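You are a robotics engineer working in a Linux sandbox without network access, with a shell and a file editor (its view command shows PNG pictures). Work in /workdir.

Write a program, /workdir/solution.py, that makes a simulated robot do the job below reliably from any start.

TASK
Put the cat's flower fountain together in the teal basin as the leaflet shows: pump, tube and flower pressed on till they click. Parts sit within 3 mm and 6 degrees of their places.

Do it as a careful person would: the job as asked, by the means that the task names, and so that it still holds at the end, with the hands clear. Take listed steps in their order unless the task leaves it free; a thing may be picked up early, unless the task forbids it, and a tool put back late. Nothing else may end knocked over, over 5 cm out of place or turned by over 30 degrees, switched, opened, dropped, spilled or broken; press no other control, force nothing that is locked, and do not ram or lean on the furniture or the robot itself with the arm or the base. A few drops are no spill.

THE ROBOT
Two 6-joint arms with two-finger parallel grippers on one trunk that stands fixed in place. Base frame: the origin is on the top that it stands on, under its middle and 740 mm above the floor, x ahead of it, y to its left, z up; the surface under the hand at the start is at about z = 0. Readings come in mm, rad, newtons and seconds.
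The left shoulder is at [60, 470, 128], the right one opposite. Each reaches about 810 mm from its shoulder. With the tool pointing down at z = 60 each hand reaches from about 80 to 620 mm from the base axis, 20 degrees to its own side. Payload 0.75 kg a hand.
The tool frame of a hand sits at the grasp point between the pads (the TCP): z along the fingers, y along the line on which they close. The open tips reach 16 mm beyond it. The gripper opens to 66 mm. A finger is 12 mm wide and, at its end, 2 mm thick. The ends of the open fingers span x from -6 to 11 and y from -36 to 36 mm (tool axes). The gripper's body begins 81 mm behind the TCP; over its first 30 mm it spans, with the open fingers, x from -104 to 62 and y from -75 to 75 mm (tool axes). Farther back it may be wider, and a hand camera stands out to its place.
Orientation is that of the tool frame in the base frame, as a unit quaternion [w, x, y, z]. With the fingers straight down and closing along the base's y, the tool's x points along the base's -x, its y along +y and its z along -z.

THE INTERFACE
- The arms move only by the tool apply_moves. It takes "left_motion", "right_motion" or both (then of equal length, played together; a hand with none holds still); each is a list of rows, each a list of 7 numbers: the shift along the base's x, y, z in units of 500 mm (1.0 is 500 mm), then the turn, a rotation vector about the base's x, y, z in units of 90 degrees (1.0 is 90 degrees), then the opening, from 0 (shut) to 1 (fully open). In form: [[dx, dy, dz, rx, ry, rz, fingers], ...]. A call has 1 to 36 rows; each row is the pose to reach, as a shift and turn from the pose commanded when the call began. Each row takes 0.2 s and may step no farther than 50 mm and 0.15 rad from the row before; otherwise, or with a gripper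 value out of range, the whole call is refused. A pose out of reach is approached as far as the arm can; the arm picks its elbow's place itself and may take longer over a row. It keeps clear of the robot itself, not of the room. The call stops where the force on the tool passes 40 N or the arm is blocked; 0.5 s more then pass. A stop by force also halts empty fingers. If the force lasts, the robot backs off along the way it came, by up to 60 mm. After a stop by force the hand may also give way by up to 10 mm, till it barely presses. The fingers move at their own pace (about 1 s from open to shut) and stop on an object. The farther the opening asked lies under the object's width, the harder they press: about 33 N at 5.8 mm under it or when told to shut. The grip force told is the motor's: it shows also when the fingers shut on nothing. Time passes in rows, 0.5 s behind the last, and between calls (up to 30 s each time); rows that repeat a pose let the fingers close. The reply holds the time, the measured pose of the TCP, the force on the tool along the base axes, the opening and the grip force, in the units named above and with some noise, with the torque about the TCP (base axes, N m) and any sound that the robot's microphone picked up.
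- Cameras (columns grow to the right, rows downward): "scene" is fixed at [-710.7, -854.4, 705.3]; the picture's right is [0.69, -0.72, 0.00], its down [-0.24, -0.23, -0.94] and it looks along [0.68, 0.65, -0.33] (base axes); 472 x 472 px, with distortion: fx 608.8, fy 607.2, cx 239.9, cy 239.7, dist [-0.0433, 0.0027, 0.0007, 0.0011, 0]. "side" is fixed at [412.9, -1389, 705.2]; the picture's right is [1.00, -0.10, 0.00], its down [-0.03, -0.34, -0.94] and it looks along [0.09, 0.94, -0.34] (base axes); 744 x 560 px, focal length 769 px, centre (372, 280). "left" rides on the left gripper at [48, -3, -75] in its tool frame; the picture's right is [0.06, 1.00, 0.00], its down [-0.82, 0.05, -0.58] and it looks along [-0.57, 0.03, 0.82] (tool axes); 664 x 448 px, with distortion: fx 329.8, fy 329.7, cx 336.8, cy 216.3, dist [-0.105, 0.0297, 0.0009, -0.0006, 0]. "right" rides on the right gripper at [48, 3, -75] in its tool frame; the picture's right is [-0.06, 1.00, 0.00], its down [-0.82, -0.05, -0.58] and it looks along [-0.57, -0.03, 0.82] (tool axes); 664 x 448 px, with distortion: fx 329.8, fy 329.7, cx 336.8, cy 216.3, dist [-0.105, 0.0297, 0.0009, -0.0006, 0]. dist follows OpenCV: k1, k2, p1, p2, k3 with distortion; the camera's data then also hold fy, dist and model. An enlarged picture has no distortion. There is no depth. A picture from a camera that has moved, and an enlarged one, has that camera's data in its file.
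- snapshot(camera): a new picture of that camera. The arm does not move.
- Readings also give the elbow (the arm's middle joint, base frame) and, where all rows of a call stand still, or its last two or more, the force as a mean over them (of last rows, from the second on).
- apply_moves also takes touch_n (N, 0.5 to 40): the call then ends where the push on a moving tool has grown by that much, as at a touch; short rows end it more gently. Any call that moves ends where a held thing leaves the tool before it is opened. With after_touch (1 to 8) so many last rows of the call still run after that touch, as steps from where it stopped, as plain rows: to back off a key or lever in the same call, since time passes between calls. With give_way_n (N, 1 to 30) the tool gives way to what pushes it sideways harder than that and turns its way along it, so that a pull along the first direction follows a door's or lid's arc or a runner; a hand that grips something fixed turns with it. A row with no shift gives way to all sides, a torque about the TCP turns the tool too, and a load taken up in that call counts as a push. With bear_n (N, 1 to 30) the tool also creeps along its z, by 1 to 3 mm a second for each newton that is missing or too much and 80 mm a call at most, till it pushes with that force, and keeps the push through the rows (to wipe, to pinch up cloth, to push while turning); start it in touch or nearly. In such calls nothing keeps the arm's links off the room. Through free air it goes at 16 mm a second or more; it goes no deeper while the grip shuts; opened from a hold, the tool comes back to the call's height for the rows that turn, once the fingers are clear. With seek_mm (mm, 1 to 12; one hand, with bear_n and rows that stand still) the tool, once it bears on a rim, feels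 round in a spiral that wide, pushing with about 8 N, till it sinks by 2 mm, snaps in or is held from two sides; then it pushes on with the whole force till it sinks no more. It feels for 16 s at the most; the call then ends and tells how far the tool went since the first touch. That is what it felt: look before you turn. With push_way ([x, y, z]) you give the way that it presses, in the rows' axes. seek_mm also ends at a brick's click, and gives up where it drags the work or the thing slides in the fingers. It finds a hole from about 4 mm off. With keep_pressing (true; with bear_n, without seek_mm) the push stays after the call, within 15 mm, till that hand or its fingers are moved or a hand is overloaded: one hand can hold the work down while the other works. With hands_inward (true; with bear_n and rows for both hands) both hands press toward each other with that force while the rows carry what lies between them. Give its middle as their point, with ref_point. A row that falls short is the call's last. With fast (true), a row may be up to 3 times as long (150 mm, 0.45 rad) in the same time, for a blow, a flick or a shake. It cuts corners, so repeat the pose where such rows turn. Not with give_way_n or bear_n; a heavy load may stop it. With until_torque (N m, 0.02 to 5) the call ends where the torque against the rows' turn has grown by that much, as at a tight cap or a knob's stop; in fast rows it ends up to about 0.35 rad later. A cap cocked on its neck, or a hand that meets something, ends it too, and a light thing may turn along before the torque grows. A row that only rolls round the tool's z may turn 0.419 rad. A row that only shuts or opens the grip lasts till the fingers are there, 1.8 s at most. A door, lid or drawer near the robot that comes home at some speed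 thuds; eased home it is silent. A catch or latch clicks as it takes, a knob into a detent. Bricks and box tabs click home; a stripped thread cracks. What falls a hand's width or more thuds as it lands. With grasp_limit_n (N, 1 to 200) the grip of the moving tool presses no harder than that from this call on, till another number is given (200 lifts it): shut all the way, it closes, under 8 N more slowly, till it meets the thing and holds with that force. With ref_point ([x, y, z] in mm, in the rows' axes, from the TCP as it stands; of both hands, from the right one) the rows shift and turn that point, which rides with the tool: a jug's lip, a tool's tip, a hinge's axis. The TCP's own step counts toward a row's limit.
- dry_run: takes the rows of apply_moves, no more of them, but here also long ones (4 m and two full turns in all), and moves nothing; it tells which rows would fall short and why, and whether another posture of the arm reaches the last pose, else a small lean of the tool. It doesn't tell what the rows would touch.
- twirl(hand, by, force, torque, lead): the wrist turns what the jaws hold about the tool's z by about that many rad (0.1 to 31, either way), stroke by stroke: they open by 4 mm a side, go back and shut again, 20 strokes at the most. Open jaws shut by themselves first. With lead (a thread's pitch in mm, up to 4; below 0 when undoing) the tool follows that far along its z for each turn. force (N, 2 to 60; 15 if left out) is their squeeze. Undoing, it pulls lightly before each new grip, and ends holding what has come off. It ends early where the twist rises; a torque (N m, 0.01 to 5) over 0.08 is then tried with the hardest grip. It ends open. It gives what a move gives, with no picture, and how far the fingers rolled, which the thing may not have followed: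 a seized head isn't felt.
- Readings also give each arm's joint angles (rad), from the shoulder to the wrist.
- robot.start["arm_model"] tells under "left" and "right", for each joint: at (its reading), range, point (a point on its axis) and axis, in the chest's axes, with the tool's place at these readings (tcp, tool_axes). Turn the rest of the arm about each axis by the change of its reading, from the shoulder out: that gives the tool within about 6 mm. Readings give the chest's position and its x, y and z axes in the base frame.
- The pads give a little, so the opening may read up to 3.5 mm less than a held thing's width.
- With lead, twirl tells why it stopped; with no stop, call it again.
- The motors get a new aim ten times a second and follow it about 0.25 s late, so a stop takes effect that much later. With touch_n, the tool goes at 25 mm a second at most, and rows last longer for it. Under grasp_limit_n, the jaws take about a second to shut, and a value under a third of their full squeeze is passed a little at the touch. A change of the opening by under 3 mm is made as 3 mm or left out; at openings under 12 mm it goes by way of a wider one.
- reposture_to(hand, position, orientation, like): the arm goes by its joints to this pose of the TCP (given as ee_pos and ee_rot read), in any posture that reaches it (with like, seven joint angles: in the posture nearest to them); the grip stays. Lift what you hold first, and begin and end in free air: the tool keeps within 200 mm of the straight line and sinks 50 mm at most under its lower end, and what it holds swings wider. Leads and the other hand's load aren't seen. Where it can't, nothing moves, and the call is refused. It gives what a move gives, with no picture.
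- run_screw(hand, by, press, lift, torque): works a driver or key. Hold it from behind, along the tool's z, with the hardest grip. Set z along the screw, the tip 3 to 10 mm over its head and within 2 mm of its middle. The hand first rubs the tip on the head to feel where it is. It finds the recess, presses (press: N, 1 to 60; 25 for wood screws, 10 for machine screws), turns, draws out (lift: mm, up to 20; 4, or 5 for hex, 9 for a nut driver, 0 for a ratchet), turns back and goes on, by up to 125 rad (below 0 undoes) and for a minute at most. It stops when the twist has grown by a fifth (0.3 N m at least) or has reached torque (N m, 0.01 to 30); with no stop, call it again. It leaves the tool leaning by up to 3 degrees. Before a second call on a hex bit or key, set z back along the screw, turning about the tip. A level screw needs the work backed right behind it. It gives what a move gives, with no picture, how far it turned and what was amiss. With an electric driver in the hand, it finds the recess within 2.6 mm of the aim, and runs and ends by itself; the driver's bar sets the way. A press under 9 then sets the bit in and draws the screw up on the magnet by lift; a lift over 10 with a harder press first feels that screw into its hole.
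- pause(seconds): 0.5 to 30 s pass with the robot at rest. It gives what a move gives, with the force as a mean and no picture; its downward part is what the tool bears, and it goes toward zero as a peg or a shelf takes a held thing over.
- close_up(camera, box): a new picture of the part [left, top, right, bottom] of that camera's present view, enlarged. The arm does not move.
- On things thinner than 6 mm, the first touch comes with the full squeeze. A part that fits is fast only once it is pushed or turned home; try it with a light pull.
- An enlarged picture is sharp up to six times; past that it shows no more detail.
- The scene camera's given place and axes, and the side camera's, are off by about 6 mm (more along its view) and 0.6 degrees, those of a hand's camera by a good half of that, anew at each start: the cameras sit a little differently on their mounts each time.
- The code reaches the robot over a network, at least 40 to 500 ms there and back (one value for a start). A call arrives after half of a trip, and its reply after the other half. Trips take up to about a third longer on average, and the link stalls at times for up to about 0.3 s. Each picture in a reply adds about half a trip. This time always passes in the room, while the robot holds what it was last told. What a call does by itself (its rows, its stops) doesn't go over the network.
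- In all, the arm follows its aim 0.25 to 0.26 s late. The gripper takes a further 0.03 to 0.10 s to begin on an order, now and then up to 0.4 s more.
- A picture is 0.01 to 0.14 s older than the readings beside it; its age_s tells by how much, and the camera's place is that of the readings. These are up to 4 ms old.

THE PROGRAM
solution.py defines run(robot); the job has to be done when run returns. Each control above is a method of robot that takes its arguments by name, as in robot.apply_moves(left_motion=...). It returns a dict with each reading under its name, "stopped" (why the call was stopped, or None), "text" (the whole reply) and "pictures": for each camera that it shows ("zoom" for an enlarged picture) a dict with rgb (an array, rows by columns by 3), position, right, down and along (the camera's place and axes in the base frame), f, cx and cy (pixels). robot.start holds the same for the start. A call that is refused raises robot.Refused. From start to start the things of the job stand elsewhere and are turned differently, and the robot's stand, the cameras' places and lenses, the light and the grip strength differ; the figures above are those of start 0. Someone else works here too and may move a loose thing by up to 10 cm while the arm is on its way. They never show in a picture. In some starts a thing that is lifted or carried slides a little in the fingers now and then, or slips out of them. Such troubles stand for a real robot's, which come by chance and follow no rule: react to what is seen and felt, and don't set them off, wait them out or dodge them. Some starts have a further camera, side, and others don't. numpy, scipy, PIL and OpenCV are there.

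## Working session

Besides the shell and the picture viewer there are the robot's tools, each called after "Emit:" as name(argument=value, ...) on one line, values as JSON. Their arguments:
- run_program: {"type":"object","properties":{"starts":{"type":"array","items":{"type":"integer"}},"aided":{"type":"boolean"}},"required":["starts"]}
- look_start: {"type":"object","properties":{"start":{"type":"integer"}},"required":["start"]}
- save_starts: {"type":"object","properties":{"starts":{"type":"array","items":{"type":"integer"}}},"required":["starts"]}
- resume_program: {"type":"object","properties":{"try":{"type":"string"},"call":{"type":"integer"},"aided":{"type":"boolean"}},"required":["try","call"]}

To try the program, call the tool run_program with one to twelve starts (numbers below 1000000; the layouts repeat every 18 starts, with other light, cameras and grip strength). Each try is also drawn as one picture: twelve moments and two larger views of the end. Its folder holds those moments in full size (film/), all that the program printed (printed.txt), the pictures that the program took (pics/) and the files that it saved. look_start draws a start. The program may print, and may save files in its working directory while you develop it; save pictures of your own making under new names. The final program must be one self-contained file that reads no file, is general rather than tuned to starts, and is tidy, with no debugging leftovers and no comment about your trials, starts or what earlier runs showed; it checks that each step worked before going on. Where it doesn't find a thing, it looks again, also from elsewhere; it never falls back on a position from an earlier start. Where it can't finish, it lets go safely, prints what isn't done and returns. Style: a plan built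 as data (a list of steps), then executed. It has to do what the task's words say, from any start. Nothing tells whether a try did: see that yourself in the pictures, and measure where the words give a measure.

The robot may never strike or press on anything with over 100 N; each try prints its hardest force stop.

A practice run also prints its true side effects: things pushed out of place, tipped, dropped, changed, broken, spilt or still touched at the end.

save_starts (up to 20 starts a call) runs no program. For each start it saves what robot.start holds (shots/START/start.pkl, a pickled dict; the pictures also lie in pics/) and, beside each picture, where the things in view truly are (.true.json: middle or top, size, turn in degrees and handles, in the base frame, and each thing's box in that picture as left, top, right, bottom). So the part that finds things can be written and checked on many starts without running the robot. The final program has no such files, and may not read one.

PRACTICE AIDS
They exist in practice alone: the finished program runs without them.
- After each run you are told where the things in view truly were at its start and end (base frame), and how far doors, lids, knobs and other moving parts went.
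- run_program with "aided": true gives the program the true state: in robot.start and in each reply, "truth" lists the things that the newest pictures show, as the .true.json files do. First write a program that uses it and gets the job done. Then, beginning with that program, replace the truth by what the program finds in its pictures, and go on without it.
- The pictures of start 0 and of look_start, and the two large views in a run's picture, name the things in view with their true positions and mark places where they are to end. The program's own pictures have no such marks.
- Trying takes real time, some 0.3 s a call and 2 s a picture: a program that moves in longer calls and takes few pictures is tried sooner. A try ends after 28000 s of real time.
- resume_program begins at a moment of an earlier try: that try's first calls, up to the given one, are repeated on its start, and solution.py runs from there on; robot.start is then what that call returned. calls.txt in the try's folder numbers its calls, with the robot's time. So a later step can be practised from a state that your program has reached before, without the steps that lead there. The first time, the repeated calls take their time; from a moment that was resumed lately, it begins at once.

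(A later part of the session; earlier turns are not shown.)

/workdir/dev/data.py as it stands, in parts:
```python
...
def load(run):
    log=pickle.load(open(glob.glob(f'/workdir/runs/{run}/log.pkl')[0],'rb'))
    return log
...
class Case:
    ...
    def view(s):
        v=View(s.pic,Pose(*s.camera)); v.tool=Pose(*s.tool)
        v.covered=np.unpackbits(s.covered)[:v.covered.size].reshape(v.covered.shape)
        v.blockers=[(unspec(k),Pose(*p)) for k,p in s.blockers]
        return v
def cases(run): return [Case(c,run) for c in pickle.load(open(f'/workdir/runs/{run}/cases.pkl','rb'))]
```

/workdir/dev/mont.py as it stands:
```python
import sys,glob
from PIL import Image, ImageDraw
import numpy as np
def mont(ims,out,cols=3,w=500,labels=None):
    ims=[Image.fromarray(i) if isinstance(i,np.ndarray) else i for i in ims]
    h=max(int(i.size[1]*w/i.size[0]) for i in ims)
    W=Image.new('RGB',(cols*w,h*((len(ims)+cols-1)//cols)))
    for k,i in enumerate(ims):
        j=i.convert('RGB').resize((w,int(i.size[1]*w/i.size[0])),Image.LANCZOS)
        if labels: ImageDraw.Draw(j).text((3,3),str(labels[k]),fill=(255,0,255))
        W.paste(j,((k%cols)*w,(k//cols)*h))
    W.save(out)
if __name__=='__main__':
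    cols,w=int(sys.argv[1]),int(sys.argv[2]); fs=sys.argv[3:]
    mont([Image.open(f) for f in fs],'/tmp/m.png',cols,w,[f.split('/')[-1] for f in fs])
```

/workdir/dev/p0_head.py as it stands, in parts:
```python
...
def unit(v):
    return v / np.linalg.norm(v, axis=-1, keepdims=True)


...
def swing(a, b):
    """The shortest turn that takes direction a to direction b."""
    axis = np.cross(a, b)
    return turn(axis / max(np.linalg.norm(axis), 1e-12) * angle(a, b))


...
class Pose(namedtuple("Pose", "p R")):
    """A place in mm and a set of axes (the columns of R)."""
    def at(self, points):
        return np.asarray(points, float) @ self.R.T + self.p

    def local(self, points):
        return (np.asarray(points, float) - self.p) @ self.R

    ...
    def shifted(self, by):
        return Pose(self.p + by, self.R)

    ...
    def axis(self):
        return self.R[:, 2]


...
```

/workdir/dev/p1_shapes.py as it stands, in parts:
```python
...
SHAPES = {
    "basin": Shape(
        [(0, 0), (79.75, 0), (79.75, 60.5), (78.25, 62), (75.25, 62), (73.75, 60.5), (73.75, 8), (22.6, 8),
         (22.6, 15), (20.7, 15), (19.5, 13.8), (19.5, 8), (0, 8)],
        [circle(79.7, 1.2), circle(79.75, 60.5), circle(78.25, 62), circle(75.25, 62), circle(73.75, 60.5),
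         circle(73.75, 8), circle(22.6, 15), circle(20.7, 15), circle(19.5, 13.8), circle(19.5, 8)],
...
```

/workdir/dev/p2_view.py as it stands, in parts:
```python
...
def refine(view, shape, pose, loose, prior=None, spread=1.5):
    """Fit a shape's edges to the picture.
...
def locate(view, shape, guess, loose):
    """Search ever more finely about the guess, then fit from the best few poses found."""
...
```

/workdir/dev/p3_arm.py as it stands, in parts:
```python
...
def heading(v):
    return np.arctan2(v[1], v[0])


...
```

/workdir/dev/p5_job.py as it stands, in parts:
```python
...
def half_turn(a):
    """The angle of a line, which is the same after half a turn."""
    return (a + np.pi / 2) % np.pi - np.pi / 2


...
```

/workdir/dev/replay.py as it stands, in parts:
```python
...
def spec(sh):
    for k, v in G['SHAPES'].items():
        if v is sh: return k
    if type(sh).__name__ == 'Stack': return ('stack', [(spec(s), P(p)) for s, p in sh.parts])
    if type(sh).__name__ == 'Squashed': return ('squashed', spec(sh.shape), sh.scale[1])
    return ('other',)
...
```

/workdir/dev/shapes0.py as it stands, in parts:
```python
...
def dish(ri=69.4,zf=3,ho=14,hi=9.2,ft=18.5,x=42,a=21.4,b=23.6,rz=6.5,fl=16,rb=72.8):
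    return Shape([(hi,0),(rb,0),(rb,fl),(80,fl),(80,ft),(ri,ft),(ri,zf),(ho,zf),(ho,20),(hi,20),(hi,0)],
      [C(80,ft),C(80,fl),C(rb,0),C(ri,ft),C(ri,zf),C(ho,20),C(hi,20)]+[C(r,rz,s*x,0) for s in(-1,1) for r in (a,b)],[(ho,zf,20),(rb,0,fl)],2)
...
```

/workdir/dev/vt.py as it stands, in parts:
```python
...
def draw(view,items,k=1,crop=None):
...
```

View /tmp/m.png

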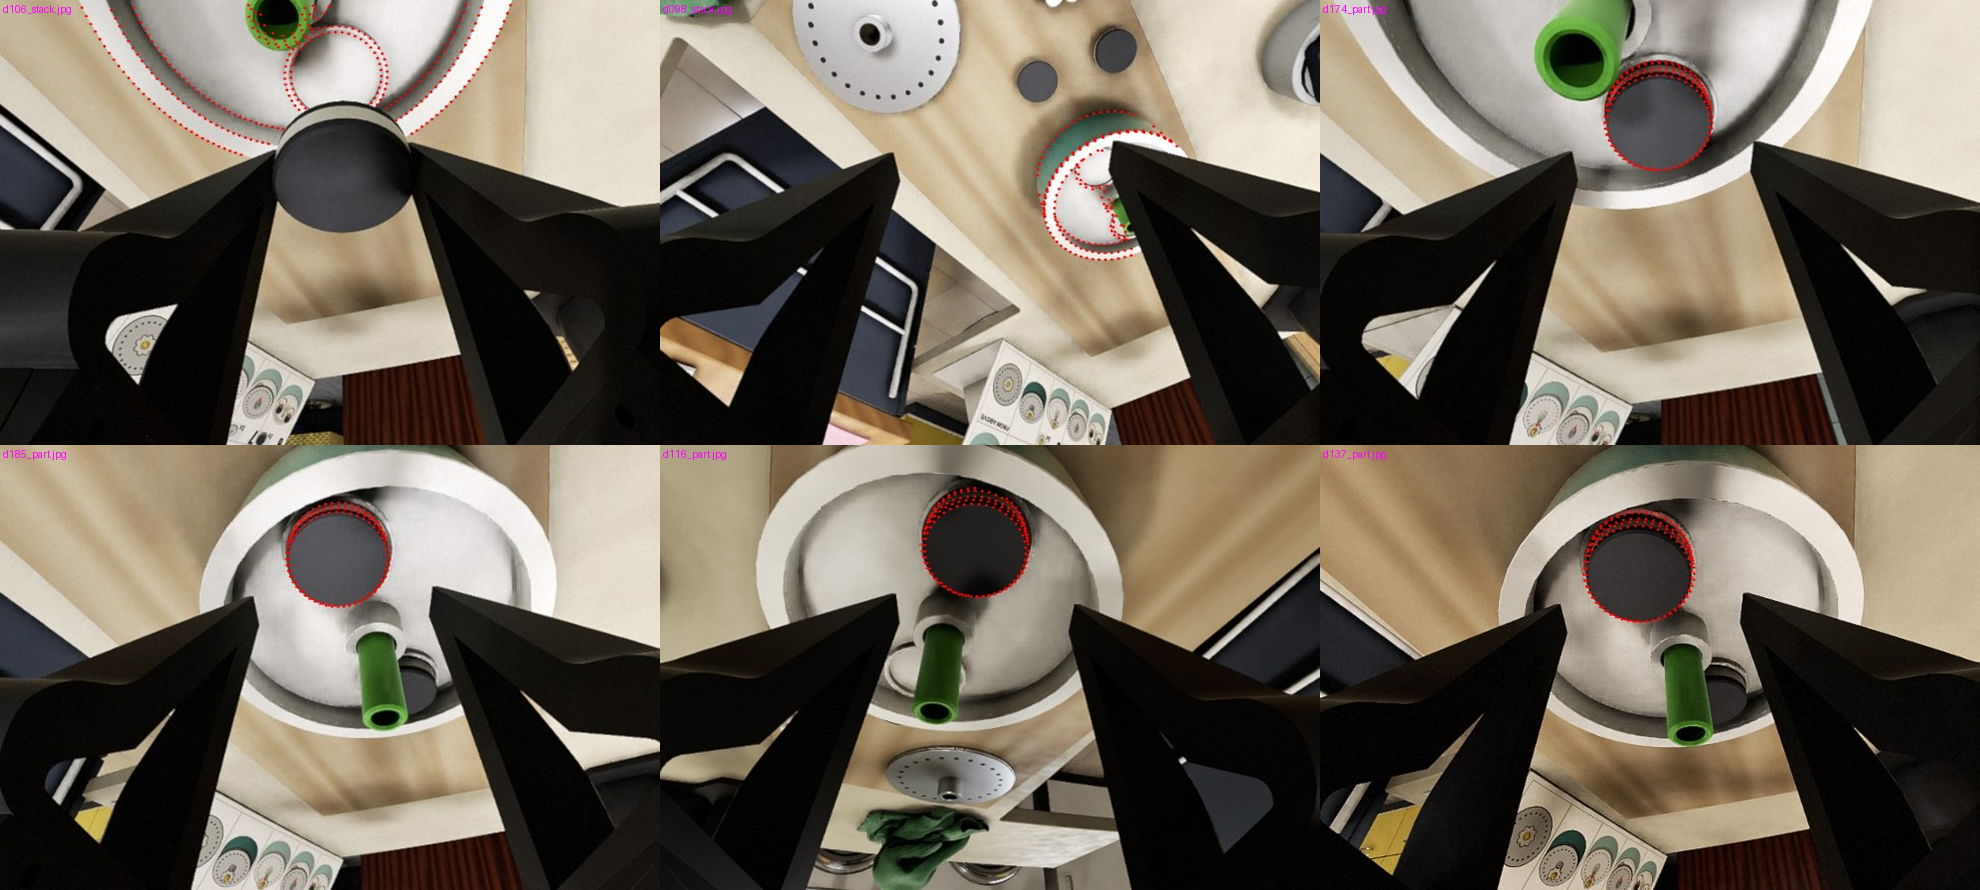

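```bash
cd /workdir/dev; cat > c1.py <<'EOF'
from data import *
def tr(c,name): return [t for t in c.truth if name in t['name']]
ims=[]
for run in ['015_start0','015_start1','015_start4','015_start2']:
    C=cases(run); k=0
    for a,b in zip(C,C[1:]):
        if a.tag=='part' and a.spec=='pod' and b.tag=='stack':
            k+=1
            if run=='015_start0' and 6<k<26: continue
            v=b.view(); dish=b.pose*Pose(*dict(b.spec[1])['dish'])
            d=tr(b,'filter dish')[0]; pod=min(tr(b,'pod'),key=lambda t:np.linalg.norm((np.array(t['centre'])-a.pose.p)[:2]))
            ty=np.radians(d['yaw']); rings=[np.array(d['centre'][:2])+s*43*np.array([np.cos(ty),np.sin(ty)]) for s in(1,-1)]
            rt=min(rings,key=lambda r:np.linalg.norm(r-pod['centre'][:2])); tm=np.array(pod['centre'][:2])-rt
            def rel(dp):
                r=min((dp.at([s*43,0,3.3]) for s in(1,-1)),key=lambda r:np.linalg.norm((r-a.pose.p)[:2]))
                w=a.pose.at([0,0,7])-r; return swing(dp.axis,Z)@w
            v.blockers+= [(SHAPES['tube'],b.pose*Pose(np.array([0,0,38.]),np.eye(3)))]
            f=refine(v,SHAPES['dish'],dish,np.array([2,2,2,1,1,3]),spread=1.0)
            print(run[-1],b.n,'h %.0f'%(rel(dish)[2]-7),'true',tm,'stack err',rel(dish)[:2]-tm,'dish err',rel(f.pose)[:2]-tm,'dz %.1f'%(rel(f.pose)[2]+3.3-7-(pod['centre'][2]-7-54)),'yaw st %.1f dish %.1f true %.0f'%(np.degrees(half_turn(heading(dish.R[:,0]))),np.degrees(half_turn(heading(f.pose.R[:,0]))),np.degrees(half_turn(ty))),'%.2f'%f.score)
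            if run=='015_start0' and k in(1,2,3,4): ims.append(draw(v,[(SHAPES['dish'],f.pose)],3)[:900,500:1500])
mont(ims,'/tmp/m.png',2,1000)
EOF
python3 c1.py
```

```text
0 106 h 67 true [-2.  -0.9] stack err [ 0.26 -0.33] dish err [ 0.13 -0.42] dz -0.7 yaw st 85.1 dish 85.1 true 86 0.78
0 108 h 15 true [0.  0.1] stack err [-0.21 -0.89] dish err [ 0.11 -0.49] dz -0.7 yaw st 86.0 dish 85.5 true 86 0.82
0 110 h 9 true [1.  0.1] stack err [-0.88 -0.36] dish err [-0.7  -0.56] dz 0.2 yaw st 85.8 dish 85.5 true 86 0.82
0 112 h 4 true [-1.  -4.9] stack err [-0.92 -0.44] dish err [-1.    0.04] dz 0.2 yaw st 85.9 dish 85.2 true 86 0.83
0 114 h 9 true [1.  1.1] stack err [-1.19 -0.86] dish err [-0.91 -0.08] dz -0.0 yaw st 85.7 dish 85.2 true 86 0.81
0 116 h 6 true [-2.  -2.9] stack err [-0.66 -0.37] dish err [-0.76 -0.35] dz 0.3 yaw st 85.6 dish 85.1 true 86 0.80
0 156 h 4 true [-1.5  -2.97] stack err [-1.65 -1.44] dish err [-1.5  -1.37] dz 0.7 yaw st 85.9 dish 85.6 true 88 0.79
0 169 h 62 true [-2.5  -2.97] stack err [ 0.56 -1.36] dish err [ 0.71 -0.47] dz -0.6 yaw st 89.4 dish 89.1 true 88 0.75
0 171 h 15 true [-0.5   0.03] stack err [ 1.04 -0.26] dish err [1.04 0.39] dz -0.2 yaw st 89.5 dish 89.1 true 88 0.80
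0 173 h 9 true [-1.5   1.03] stack err [ 1.6  -1.19] dish err [ 1.54 -0.53] dz 0.1 yaw st 89.5 dish 88.8 true 88 0.80
0 175 h 1 true [0.5  1.03] stack err [-0.06 -1.84] dish err [-0.  -1.5] dz 0.6 yaw st 88.3 dish 88.2 true 88 0.82
0 180 h 70 true [-0.5  -4.03] stack err [-0.14 -0.26] dish err [-0.14 -0.28] dz -0.2 yaw st 88.3 dish 88.3 true 88 0.76
0 182 h 17 true [ 1.5  -0.03] stack err [-0.55  0.34] dish err [-0.51  0.34] dz -0.5 yaw st 87.9 dish 87.9 true 88 0.69
0 184 h 9 true [-0.5  -0.03] stack err [ 0.09 -0.5 ] dish err [ 0.09 -0.51] dz -0.5 yaw st 88.1 dish 88.1 true 88 0.70
0 186 h -1 true [-0.75 -0.06] stack err [ 0.87 -0.17] dish err [ 0.73 -0.14] dz -1.1 yaw st 86.9 dish 87.1 true 87 0.72
1 78 h 72 true [-0.5   0.97] stack err [-0.66 -0.01] dish err [-0.59 -0.05] dz -1.3 yaw st -88.9 dish -88.9 true -88 0.73
1 80 h 17 true [ 0.5  -0.03] stack err [-0.43  0.36] dish err [-0.46  0.37] dz -0.4 yaw st -89.6 dish -89.5 true -88 0.60
1 82 h 10 true [ 0.5  -0.03] stack err [-0.09  0.24] dish err [-0.09  0.22] dz 0.1 yaw st -89.5 dish -89.4 true -88 0.66
1 84 h -1 true [ 0.75 -0.01] stack err [-0.03  0.39] dish err [0.11 0.39] dz -0.5 yaw st 88.3 dish 88.2 true 89 0.69
1 89 h 69 true [ 0.25 -3.99] stack err [ 0.34 -2.03] dish err [-0.11  0.06] dz -0.7 yaw st 87.9 dish 88.1 true 89 0.74
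1 91 h 16 true [-0.75  2.01] stack err [ 0.01 -1.22] dish err [-0.1  -0.49] dz -0.4 yaw st 88.6 dish 88.1 true 89 0.80
1 93 h 9 true [0.25 2.01] stack err [-0.16 -1.43] dish err [-0.23 -0.96] dz -0.1 yaw st 88.1 dish 88.0 true 89 0.82
1 95 h 0 true [-1.5   0.03] stack err [ 1.06 -1.02] dish err [ 1.18 -0.78] dz 0.4 yaw st 87.3 dish 87.9 true 88 0.78
4 73 h 68 true [-1.24 -3.68] stack err [-0.26  1.76] dish err [-0.21  1.65] dz -0.9 yaw st 82.8 dish 82.8 true 83 0.79
4 75 h 17 true [-0.24 -1.68] stack err [0.21 1.61] dish err [0.36 1.82] dz -1.1 yaw st 83.1 dish 82.6 true 83 0.78
4 77 h 10 true [-0.24 -0.68] stack err [-0.24  0.43] dish err [-0.17  0.57] dz -1.3 yaw st 82.9 dish 82.6 true 83 0.79
4 79 h -1 true [-0.24 -0.68] stack err [-1.87  0.84] dish err [-1.83  0.26] dz 0.0 yaw st 80.5 dish 80.7 true 83 0.80
4 84 h 70 true [-2.76 -3.32] stack err [-0.34  0.96] dish err [-0.32  1.15] dz -0.8 yaw st 83.0 dish 83.1 true 83 0.71
4 86 h 16 true [ 1.24 -0.32] stack err [-0.05  0.62] dish err [-0.03  0.72] dz -0.7 yaw st 82.9 dish 83.0 true 83 0.63
4 88 h 9 true [-0.76 -0.32] stack err [-0.19  0.92] dish err [-0.18  0.96] dz -0.2 yaw st 83.3 dish 83.3 true 83 0.60
4 90 h 8 true [ 0.24 -0.32] stack err [-0.74  1.04] dish err [-0.75  1.08] dz -0.4 yaw st 83.3 dish 83.3 true 83 0.60
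4 92 h -0 true [-0.76  0.68] stack err [ 0.98 -0.08] dish err [ 0.88 -0.04] dz -0.2 yaw st 82.7 dish 82.8 true 83 0.66
2 111 h 70 true [-6.75 -0.84] stack err [ 0.49 -1.46] dish err [ 0.47 -1.48] dz -0.4 yaw st 88.2 dish 88.2 true 85 0.84
2 113 h 21 true [-1.75  1.16] stack err [ 0.21 -0.13] dish err [-0.14 -0.39] dz -0.6 yaw st 88.6 dish 87.8 true 85 0.72
2 115 h 8 true [0.25 0.16] stack err [-0.01 -0.7 ] dish err [ 0.02 -0.69] dz -0.0 yaw st 88.4 dish 88.5 true 85 0.70
2 117 h -0 true [-0.75  0.01] stack err [-1.1  -0.34] dish err [-1.07 -0.38] dz -0.1 yaw st -89.7 dish -89.6 true 89 0.75
2 128 h 69 true [-9.25 -9.01] stack err [ 2.01 -0.23] dish err [ 1.9  -0.28] dz 0.3 yaw st -88.0 dish -88.0 true 89 0.78
2 130 h 16 true [-0.25 -0.01] stack err [ 0.53 -0.02] dish err [ 0.56 -0.04] dz 0.0 yaw st -86.9 dish -86.8 true 89 0.74
2 132 h 8 true [0.75 0.99] stack err [0.14 0.02] dish err [0.16 0.01] dz 0.6 yaw st -86.7 dish -86.7 true 89 0.74
2 134 h 9 true [0.75 0.99] stack err [-0.08 -0.16] dish err [ 0.01 -0.25] dz -0.4 yaw st -86.8 dish -86.8 true 89 0.73
2 136 h 9 true [-0.25  0.99] stack err [ 0.31 -0.56] dish err [ 0.35 -0.64] dz -0.3 yaw st -86.8 dish -86.8 true 89 0.75
2 138 h 4 true [-0.25 -0.01] stack err [-1.73 -2.28] dish err [-1.7  -2.25] dz 4.4 yaw st -86.8 dish -86.8 true 89 0.77
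```

View /tmp/m.png

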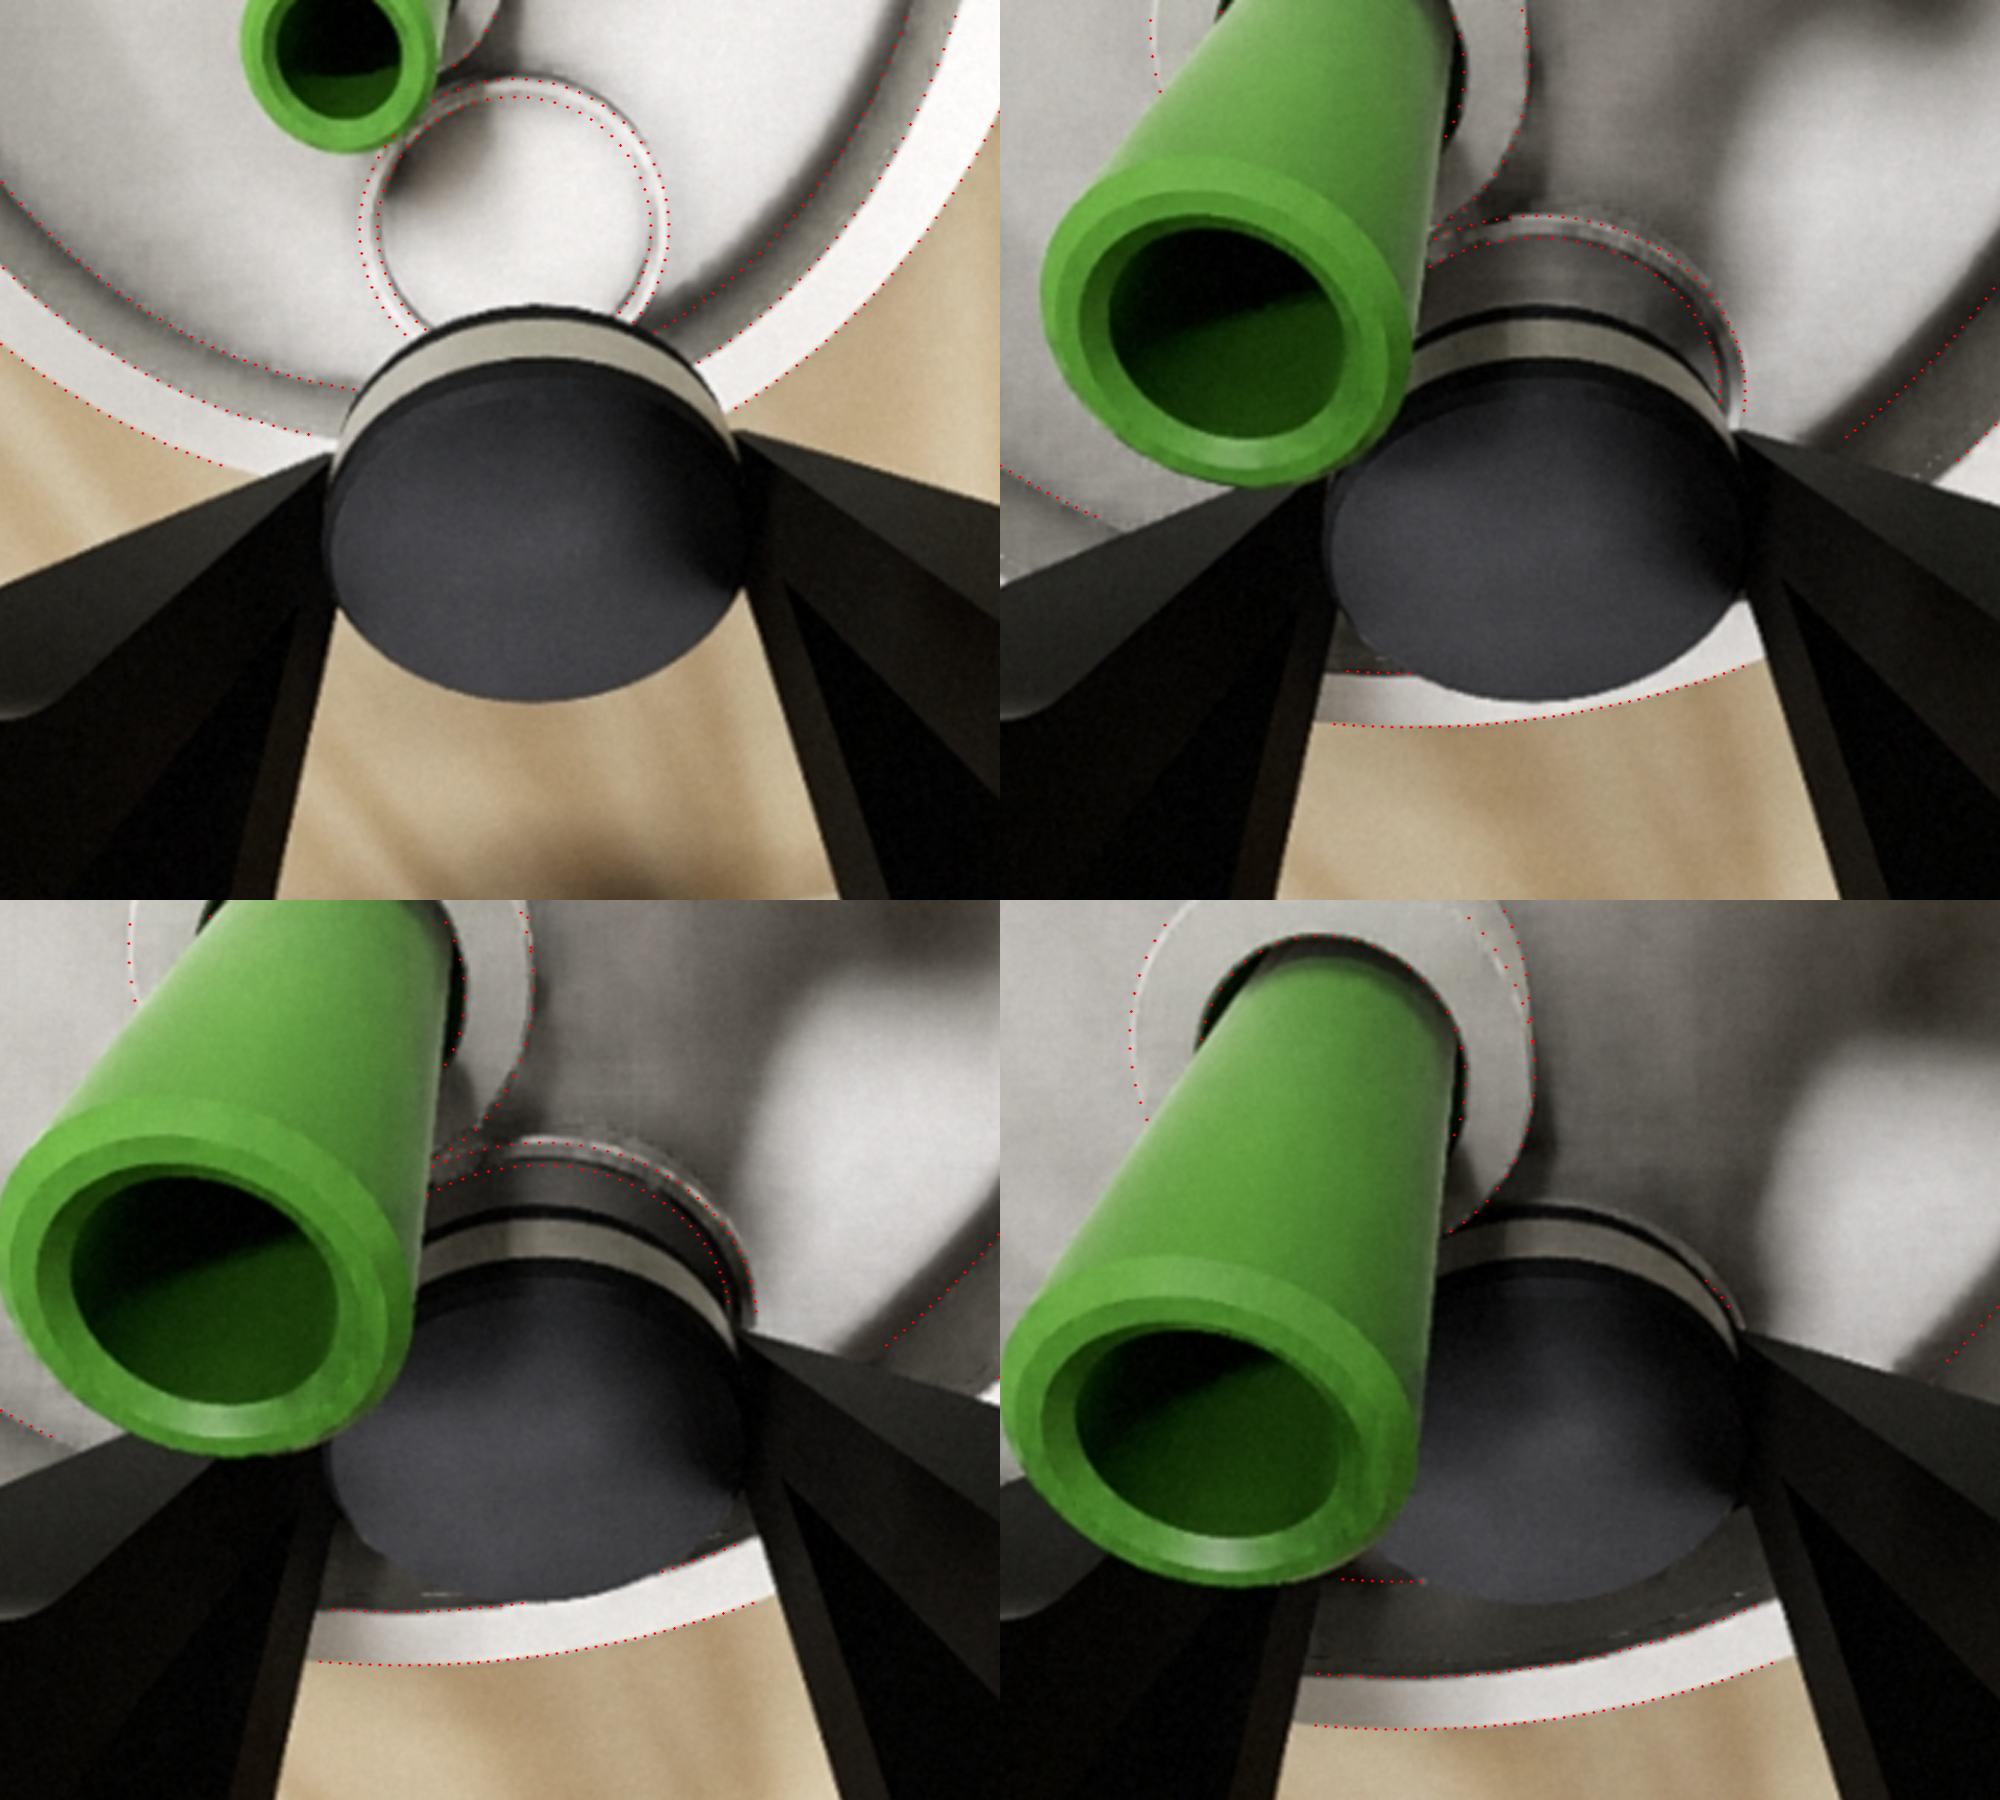

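```bash
cd /workdir/dev; cat > c2.py <<'EOF'
from data import *
def deeper(view,shape,fit,loose,guess):
    ray=unit(fit.pose.at(Z*shape.height/2)-view.camera.p); d=np.linalg.norm(fit.pose.p-view.camera.p)
    fits=[fit]+[refine(view,shape,fit.pose.shifted(ray*d*k),loose,guess,0.6) for k in(-.08,-.04,.04,.08)]
    return max(fits,key=lambda f:f.score-0.004*np.sum((guess.local(f.pose.p)/loose[:3])**2))
for run in ['015_start0','015_start1','015_start2','015_start4']:
    for c in cases(run):
        if c.tag=='see tube':
            v=c.view(); loose=np.array([12,12,6,.7,.7,3.])
            t=[t for t in c.truth if 'tube' in t['name']][0]; tp=np.array([*t['centre'][:2],8])
            f=locate(v,c.shape,c.guess,loose); g=deeper(v,c.shape,f,loose,c.guess)
            l2=np.array([12,12,6,1.5,1.5,3.]); h=deeper(v,c.shape,locate(v,c.shape,c.guess,l2),l2,c.guess)
            print(run[-1],c.n,'was %.2f'%c.score,c.pose.p-tp,'| %.2f'%f.score,f.pose.p-tp,'| %.2f'%g.score,g.pose.p-tp,'| %.2f'%h.score,h.pose.p-tp,np.degrees(h.pose.axis[:2]))
EOF
python3 c2.py
```

```text
0 61 was 0.63 [  0.08 -15.71  -9.01] | 0.63 [  0.08 -15.71  -9.01] | 0.63 [  0.06 -15.79  -8.03] | 0.64 [ -0.94 -12.57  -8.8 ] [ 0.77 -3.07]
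0 62 was 0.53 [ -1.72 -12.8   -4.08] | 0.55 [ -2.12 -12.49  -4.33] | 0.55 [ -2.12 -12.49  -4.33] | 0.59 [ -2.43 -10.31  -3.1 ] [ 0.37 -2.95]
0 70 was 0.61 [  0.1  -13.91  -6.39] | 0.61 [  0.1  -13.91  -6.39] | 0.61 [  0.1  -13.91  -6.39] | 0.63 [ -0.48 -11.59  -8.52] [ 0.58 -3.14]
0 71 was 0.56 [ -1.65 -12.78  -4.55] | 0.56 [ -1.65 -12.8   -4.52] | 0.56 [ -1.65 -12.8   -4.52] | 0.57 [ -2.61 -10.98  -4.31] [ 1.01 -1.61]
0 72 was 0.77 [-3.05 -9.2   1.48] | 0.78 [-3.12 -9.05  1.58] | 0.78 [-3.12 -9.05  1.58] | 0.77 [-3.09 -9.03  1.58] [-0.68 -0.43]
0 73 was 0.68 [-2.72 -8.9   1.31] | 0.59 [ -1.44 -12.91  -4.82] | 0.59 [ -1.44 -12.91  -4.82] | 0.60 [ -2.22 -11.54  -5.15] [ 1.04 -1.51]
0 74 was 0.77 [-3.23 -8.97  1.29] | 0.77 [-3.23 -8.97  1.29] | 0.77 [-3.23 -8.97  1.29] | 0.77 [-3.2  -8.95  1.27] [-0.6 -0.6]
1 51 was 0.69 [ 1.39 -7.2  -0.65] | 0.69 [ 1.39 -7.2  -0.65] | 0.70 [ 2.14 -5.92  0.16] | 0.69 [  4.84 -14.35 -14.84] [0.11 0.86]
1 52 was 0.74 [ 0.19 -6.09 -0.07] | 0.63 [  1.69 -10.19  -6.41] | 0.63 [  1.78 -10.87  -8.29] | 0.64 [ 0.92 -7.81 -6.3 ] [ 1.23 -2.65]
1 53 was 0.76 [-0.11 -6.52 -0.27] | 0.77 [ 0.4  -8.69 -0.89] | 0.77 [ 0.4  -8.69 -0.89] | 0.76 [-0.12 -6.52 -0.28] [ 0.23 -0.05]
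2 61 was 0.67 [  1.82 -10.79 -10.97] | 0.67 [  1.82 -10.79 -10.97] | 0.67 [  1.82 -10.79 -10.97] | 0.65 [ 0.45 -8.38 -9.55] [ 1.98 -1.45]
2 62 was 0.56 [-0.82 -8.25 -4.9 ] | 0.59 [-0.73 -8.59 -6.78] | 0.59 [-0.73 -8.59 -6.78] | 0.60 [-1.16 -8.5  -6.38] [1.75 0.29]
2 63 was 0.72 [-1.98 -4.74 -0.18] | 0.73 [-0.89 -7.   -0.96] | 0.73 [-0.89 -7.   -0.96] | 0.62 [-1.49 -5.98 -4.92] [ 1.96 -2.19]
2 64 was 0.74 [-0.74 -6.83 -1.09] | 0.74 [-0.74 -6.85 -1.11] | 0.74 [-0.74 -6.85 -1.11] | 0.63 [-1.27 -7.58 -7.23] [ 2.4  -0.79]
2 65 was 0.71 [-1.71 -5.   -0.04] | 0.73 [-1.1  -7.11 -0.79] | 0.73 [-1.1  -7.11 -0.79] | 0.62 [-1.41 -6.86 -5.55] [ 1.97 -2.01]
2 66 was 0.78 [-0.86 -7.3  -1.2 ] | 0.78 [-0.94 -7.33 -1.2 ] | 0.78 [-0.94 -7.33 -1.2 ] | 0.62 [-1.28 -7.13 -5.69] [ 2.35 -1.53]
2 74 was 0.68 [  1.84 -10.56 -10.35] | 0.68 [  1.84 -10.56 -10.35] | 0.68 [  1.84 -10.56 -10.35] | 0.66 [ 0.23 -7.76 -9.11] [ 2.11 -1.83]
2 75 was 0.59 [-0.92 -8.63 -6.34] | 0.78 [-1.72 -6.79 -0.38] | 0.78 [-1.72 -6.79 -0.38] | 0.61 [-1.29 -8.56 -5.83] [1.7  0.38]
2 76 was 0.60 [-0.54 -8.24 -5.79] | 0.77 [-1.13 -6.78 -1.06] | 0.77 [-1.13 -6.78 -1.06] | 0.63 [-1.6  -5.56 -4.81] [ 1.7  -2.48]
2 77 was 0.83 [-1.24 -6.44 -0.41] | 0.80 [-1.9  -4.49  0.13] | 0.80 [-1.9  -4.49  0.13] | 0.80 [-1.95 -4.47  0.12] [0.75 0.13]
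2 78 was 0.75 [-0.93 -7.09 -1.1 ] | 0.75 [-0.91 -7.13 -1.13] | 0.75 [-0.91 -7.13 -1.13] | 0.63 [-0.65 -8.56 -6.68] [ 1.6  -1.06]
2 79 was 0.81 [-1.19 -6.33 -0.42] | 0.81 [-1.2  -6.31 -0.4 ] | 0.81 [-1.2  -6.31 -0.4 ] | 0.79 [-1.88 -4.37  0.07] [0.77 0.08]
4 45 was 0.69 [ 4.03  3.74 -2.15] | 0.69 [ 4.03  3.74 -2.15] | 0.69 [ 4.03  3.74 -2.15] | 0.69 [ 4.06  3.76 -2.18] [-0.14 -0.3 ]
4 46 was 0.77 [ 4.09  1.44 -3.07] | 0.76 [ 3.44  3.97 -2.11] | 0.76 [ 3.44  3.97 -2.11] | 0.76 [ 3.44  3.98 -2.13] [ 0.05 -0.2 ]
4 47 was 0.77 [ 3.34  3.99 -2.26] | 0.78 [ 4.16  1.86 -2.96] | 0.78 [ 4.16  1.86 -2.96] | 0.77 [ 3.33  4.   -2.25] [ 0.1 -0.1]
4 48 was 0.73 [ 3.4   3.95 -2.45] | 0.73 [ 3.4   3.95 -2.45] | 0.73 [ 3.4   3.95 -2.45] | 0.64 [ 4.13  2.13 -8.62] [ 0.52 -1.92]
4 49 was 0.82 [ 3.26  3.88 -2.33] | 0.82 [ 3.26  3.88 -2.33] | 0.82 [ 3.26  3.88 -2.33] | 0.82 [ 3.26  3.88 -2.34] [ 0.1  -0.14]
```

```bash
cd /workdir/dev; cat > c3.py <<'EOF'
from data import *
ims=[]
C=cases('015_start0')
good=C[71].pose
for n in (61,62,73):
    c=C[n-1]; v=c.view()
    f=refine(v,c.shape,Pose(good.p,c.pose.R),np.array([2,2,1,.7,.7,1]),spread=1.5); print(n,f.score,f.pose.p-good.p)
    for p in (c.pose,f.pose): ims.append(draw(v,[(c.shape,p)],6,crop=8))
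mont(ims,'/tmp/m.png',6,330)
EOF
python3 c3.py
```

```text
61 0.6104791311431557 [ 0.78  0.01 -0.19]
62 0.5011988453885295 [ 0.26 -0.46 -2.21]
73 0.6844078492834411 [ 0.34  0.33 -0.16]
```

View /tmp/m.png

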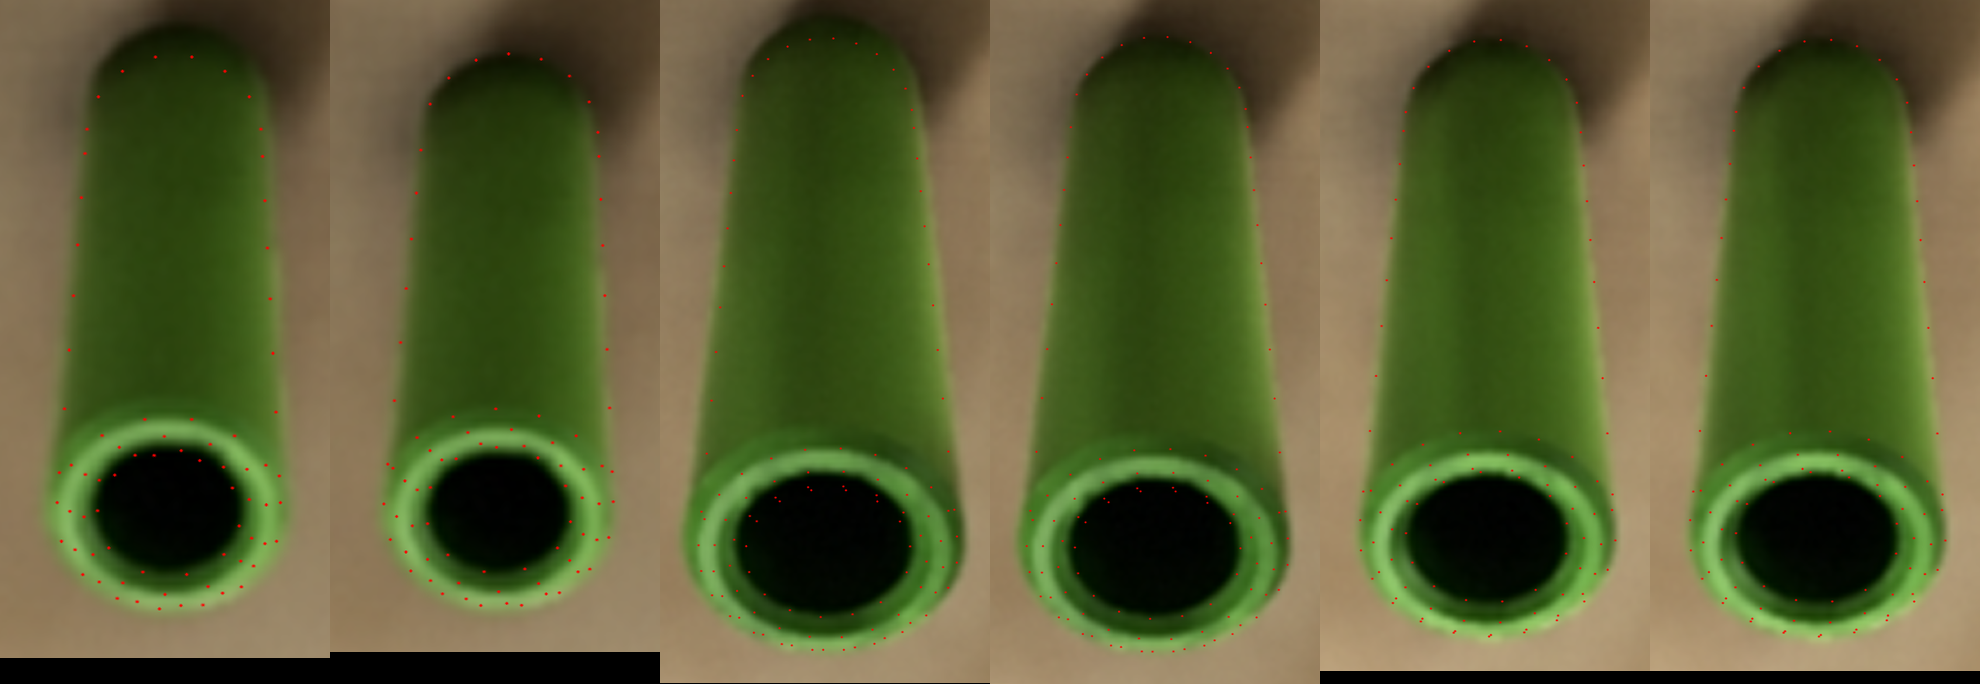

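```bash
cd /workdir/dev; cat > c4.py <<'EOF'
from data import *
for run,a,b in [('015_start2',74,80),('015_start2',105,110),('015_start0',94,99),('015_start1',81,86),('015_start4',73,78)]:
    log=load(run)
    for i in range(a,b):
        n,kw,r=log[i]
        if n=='apply_moves':
            m=kw['left_motion']; print(run[-1],i,len(m),'cmd %.1f'%(m[-1][6]*66),'t',r['time_s'],'w',r['left_width'],'F',r['left_finger_force'],str(r['stopped'])[:50])
log=load('015_start2')
for i in (34,36,38,75,79,90): 
    r=log[i][2]; print(i,log[i][0],[(t['name'],t['centre']) for t in r.get('truth') or [] if 'collar' in t['name']])
log=load('015_start0')
for i in range(29,45): 
    r=log[i][2]; print(i,log[i][0],r.get('time_s'),[(t['centre']) for t in r.get('truth') or [] if 'pump' in t['name']], r.get('left_ee_pos'))
EOF
python3 c4.py
```

```text
2 75 3 cmd 54.0 t 104.8 w 55.3 F 0.0 None
2 76 7 cmd 54.0 t 107.0 w 53.6 F 0.0 None
2 77 5 cmd 54.0 t 108.7 w 53.6 F 0.1 None
2 78 1 cmd 54.0 t 109.6 w 53.6 F 0.1 None
2 106 3 cmd 54.0 t 148.6 w 53.8 F 1.0 stopped in row 3 (left hand): the held thing left 
2 107 7 cmd 54.0 t 150.6 w 53.8 F 0.8 None
2 108 5 cmd 54.0 t 152.3 w 53.8 F 0.5 None
2 109 1 cmd 54.0 t 153.2 w 53.8 F 0.4 None
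0 95 3 cmd 54.0 t 131.6 w 52.5 F 1.6 stopped in row 3 (left hand): the held thing left 
0 96 7 cmd 54.0 t 133.6 w 52.5 F 0.1 None
0 97 6 cmd 54.0 t 135.4 w 52.5 F 0.2 None
0 98 1 cmd 54.0 t 136.2 w 52.5 F 1.0 None
1 82 3 cmd 54.0 t 130.0 w 52.8 F 0.8 stopped in row 2 (left hand): the held thing left 
1 83 7 cmd 54.0 t 132.3 w 52.6 F 0.8 None
1 84 5 cmd 54.0 t 134.0 w 52.6 F 0.5 None
1 85 1 cmd 54.0 t 135.0 w 52.6 F 0.7 None
4 74 3 cmd 54.0 t 109.2 w 52.6 F 1.1 stopped in row 3 (left hand): the held thing left 
4 75 7 cmd 54.0 t 111.4 w 52.4 F 0.1 None
4 76 5 cmd 54.0 t 113.2 w 52.4 F 0.4 None
4 77 1 cmd 54.0 t 114.2 w 52.4 F 0.2 None
34 apply_moves [('foam collar', [257.0, 198.0, 19.0])]
36 apply_moves [('foam collar', [257.0, 198.0, 19.0])]
38 snapshot [('foam collar', [257.0, 198.0, 19.0])]
75 apply_moves [('foam collar', [257.0, 198.0, 19.0])]
79 snapshot [('foam collar', [254.0, 198.0, 19.0])]
90 apply_moves [('foam collar', [254.0, 199.0, 19.0])]
29 close_up None [[189.0, 108.0, 30.0]] None
30 apply_moves 43.5 [[189.0, 108.0, 30.0]] [320.9, 374.2, 235.7]
31 apply_moves 44.3 [[189.0, 108.0, 30.0]] [320.9, 374.3, 235.7]
32 apply_moves 46.9 [[189.0, 108.0, 30.0]] [180.8, 127.7, 171.0]
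33 apply_moves 48.0 [[195.0, 108.0, 30.0]] [182.7, 122.1, 117.9]
34 snapshot None [[220.0, 107.0, 30.0]] None
35 apply_moves 50.3 [[220.0, 107.0, 30.0]] [206.7, 99.0, 69.0]
36 apply_moves 52.1 [[220.0, 107.0, 30.0]] [205.0, 98.1, 64.2]
37 snapshot None [[220.0, 107.0, 30.0]] None
38 apply_moves 54.4 [[220.0, 107.0, 30.0]] [214.7, 96.1, 65.2]
39 snapshot None [[220.0, 107.0, 30.0]] None
40 apply_moves 56.4 [[220.0, 107.0, 30.0]] [215.2, 95.0, 41.3]
41 snapshot None [[220.0, 107.0, 30.0]] None
42 apply_moves 58.7 [[220.0, 107.0, 30.0]] [216.7, 96.4, 63.3]
43 apply_moves 60.5 [[220.0, 107.0, 30.0]] [213.7, 98.1, 63.6]
44 snapshot None [[220.0, 107.0, 30.0]] None
```

```bash
cd /workdir/runs/015_start2; grep -n 'see collar\| part score' log.txt | head -9 | cut -c1-120; python3 ../../dev/mont.py 3 660 $(grep 'see collar\| part score' log.txt | sed -n '6,11p' | sed 's/.*\[\([0-9]*\)\] [sp].*/\1/' | xargs printf 'd%03d_* '); sed -n '75,78p' calls.txt | cut -c1-250
```

```text
32: 48   [26] part score 0.78 seen 300 moved [-0.3 -0.2  0.8] turned [-0.6  0.4  0.0] near 0.78 wide 0.78
34: 50   [28] part score 0.74 seen 294 moved [-0.1  0.2  0.1] turned [-0.1 -0.1 -0.0] near 0.74 wide 0.75
36: 53   [30] part score 0.74 seen 293 moved [0.2 0.4 0.1] turned [0.1 0.0 0.0] near 0.74 wide 0.74
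39: 56   [32] part score 0.76 seen 292 moved [ 0.1 -0.1 -0.0] turned [0.1 0.1 0.0] near 0.76 wide 0.76
49: 66   [34] part score 0.80 seen 400 moved [ 1.2 -1.1 -0.1] turned [0.9 0.1 0.0] near 0.39 wide 0.80
53: 70   [36] see collar score 0.78 seen 644 moved [-2.1 -0.2 -1.0] turned [0.2 0.0 0.0] 
54: 72   [37] see collar score 0.80 seen 678 moved [-1.4 -0.6  0.8] turned [0.2 0.2 0.0] 
56: 74   [38] see collar score 0.80 seen 740 moved [-0.1  0.0  0.0] turned [0.1 0.2 0.0] 
59: 79   [39] part score 0.26 seen 548 moved [-8.4  4.4 10.7] turned [ 4.4  1.2 -0.3] near 0.20 wide 0.26
75 104.8 s apply_moves
76 107.0 s apply_moves
77 108.7 s apply_moves
78 109.6 s apply_moves
```

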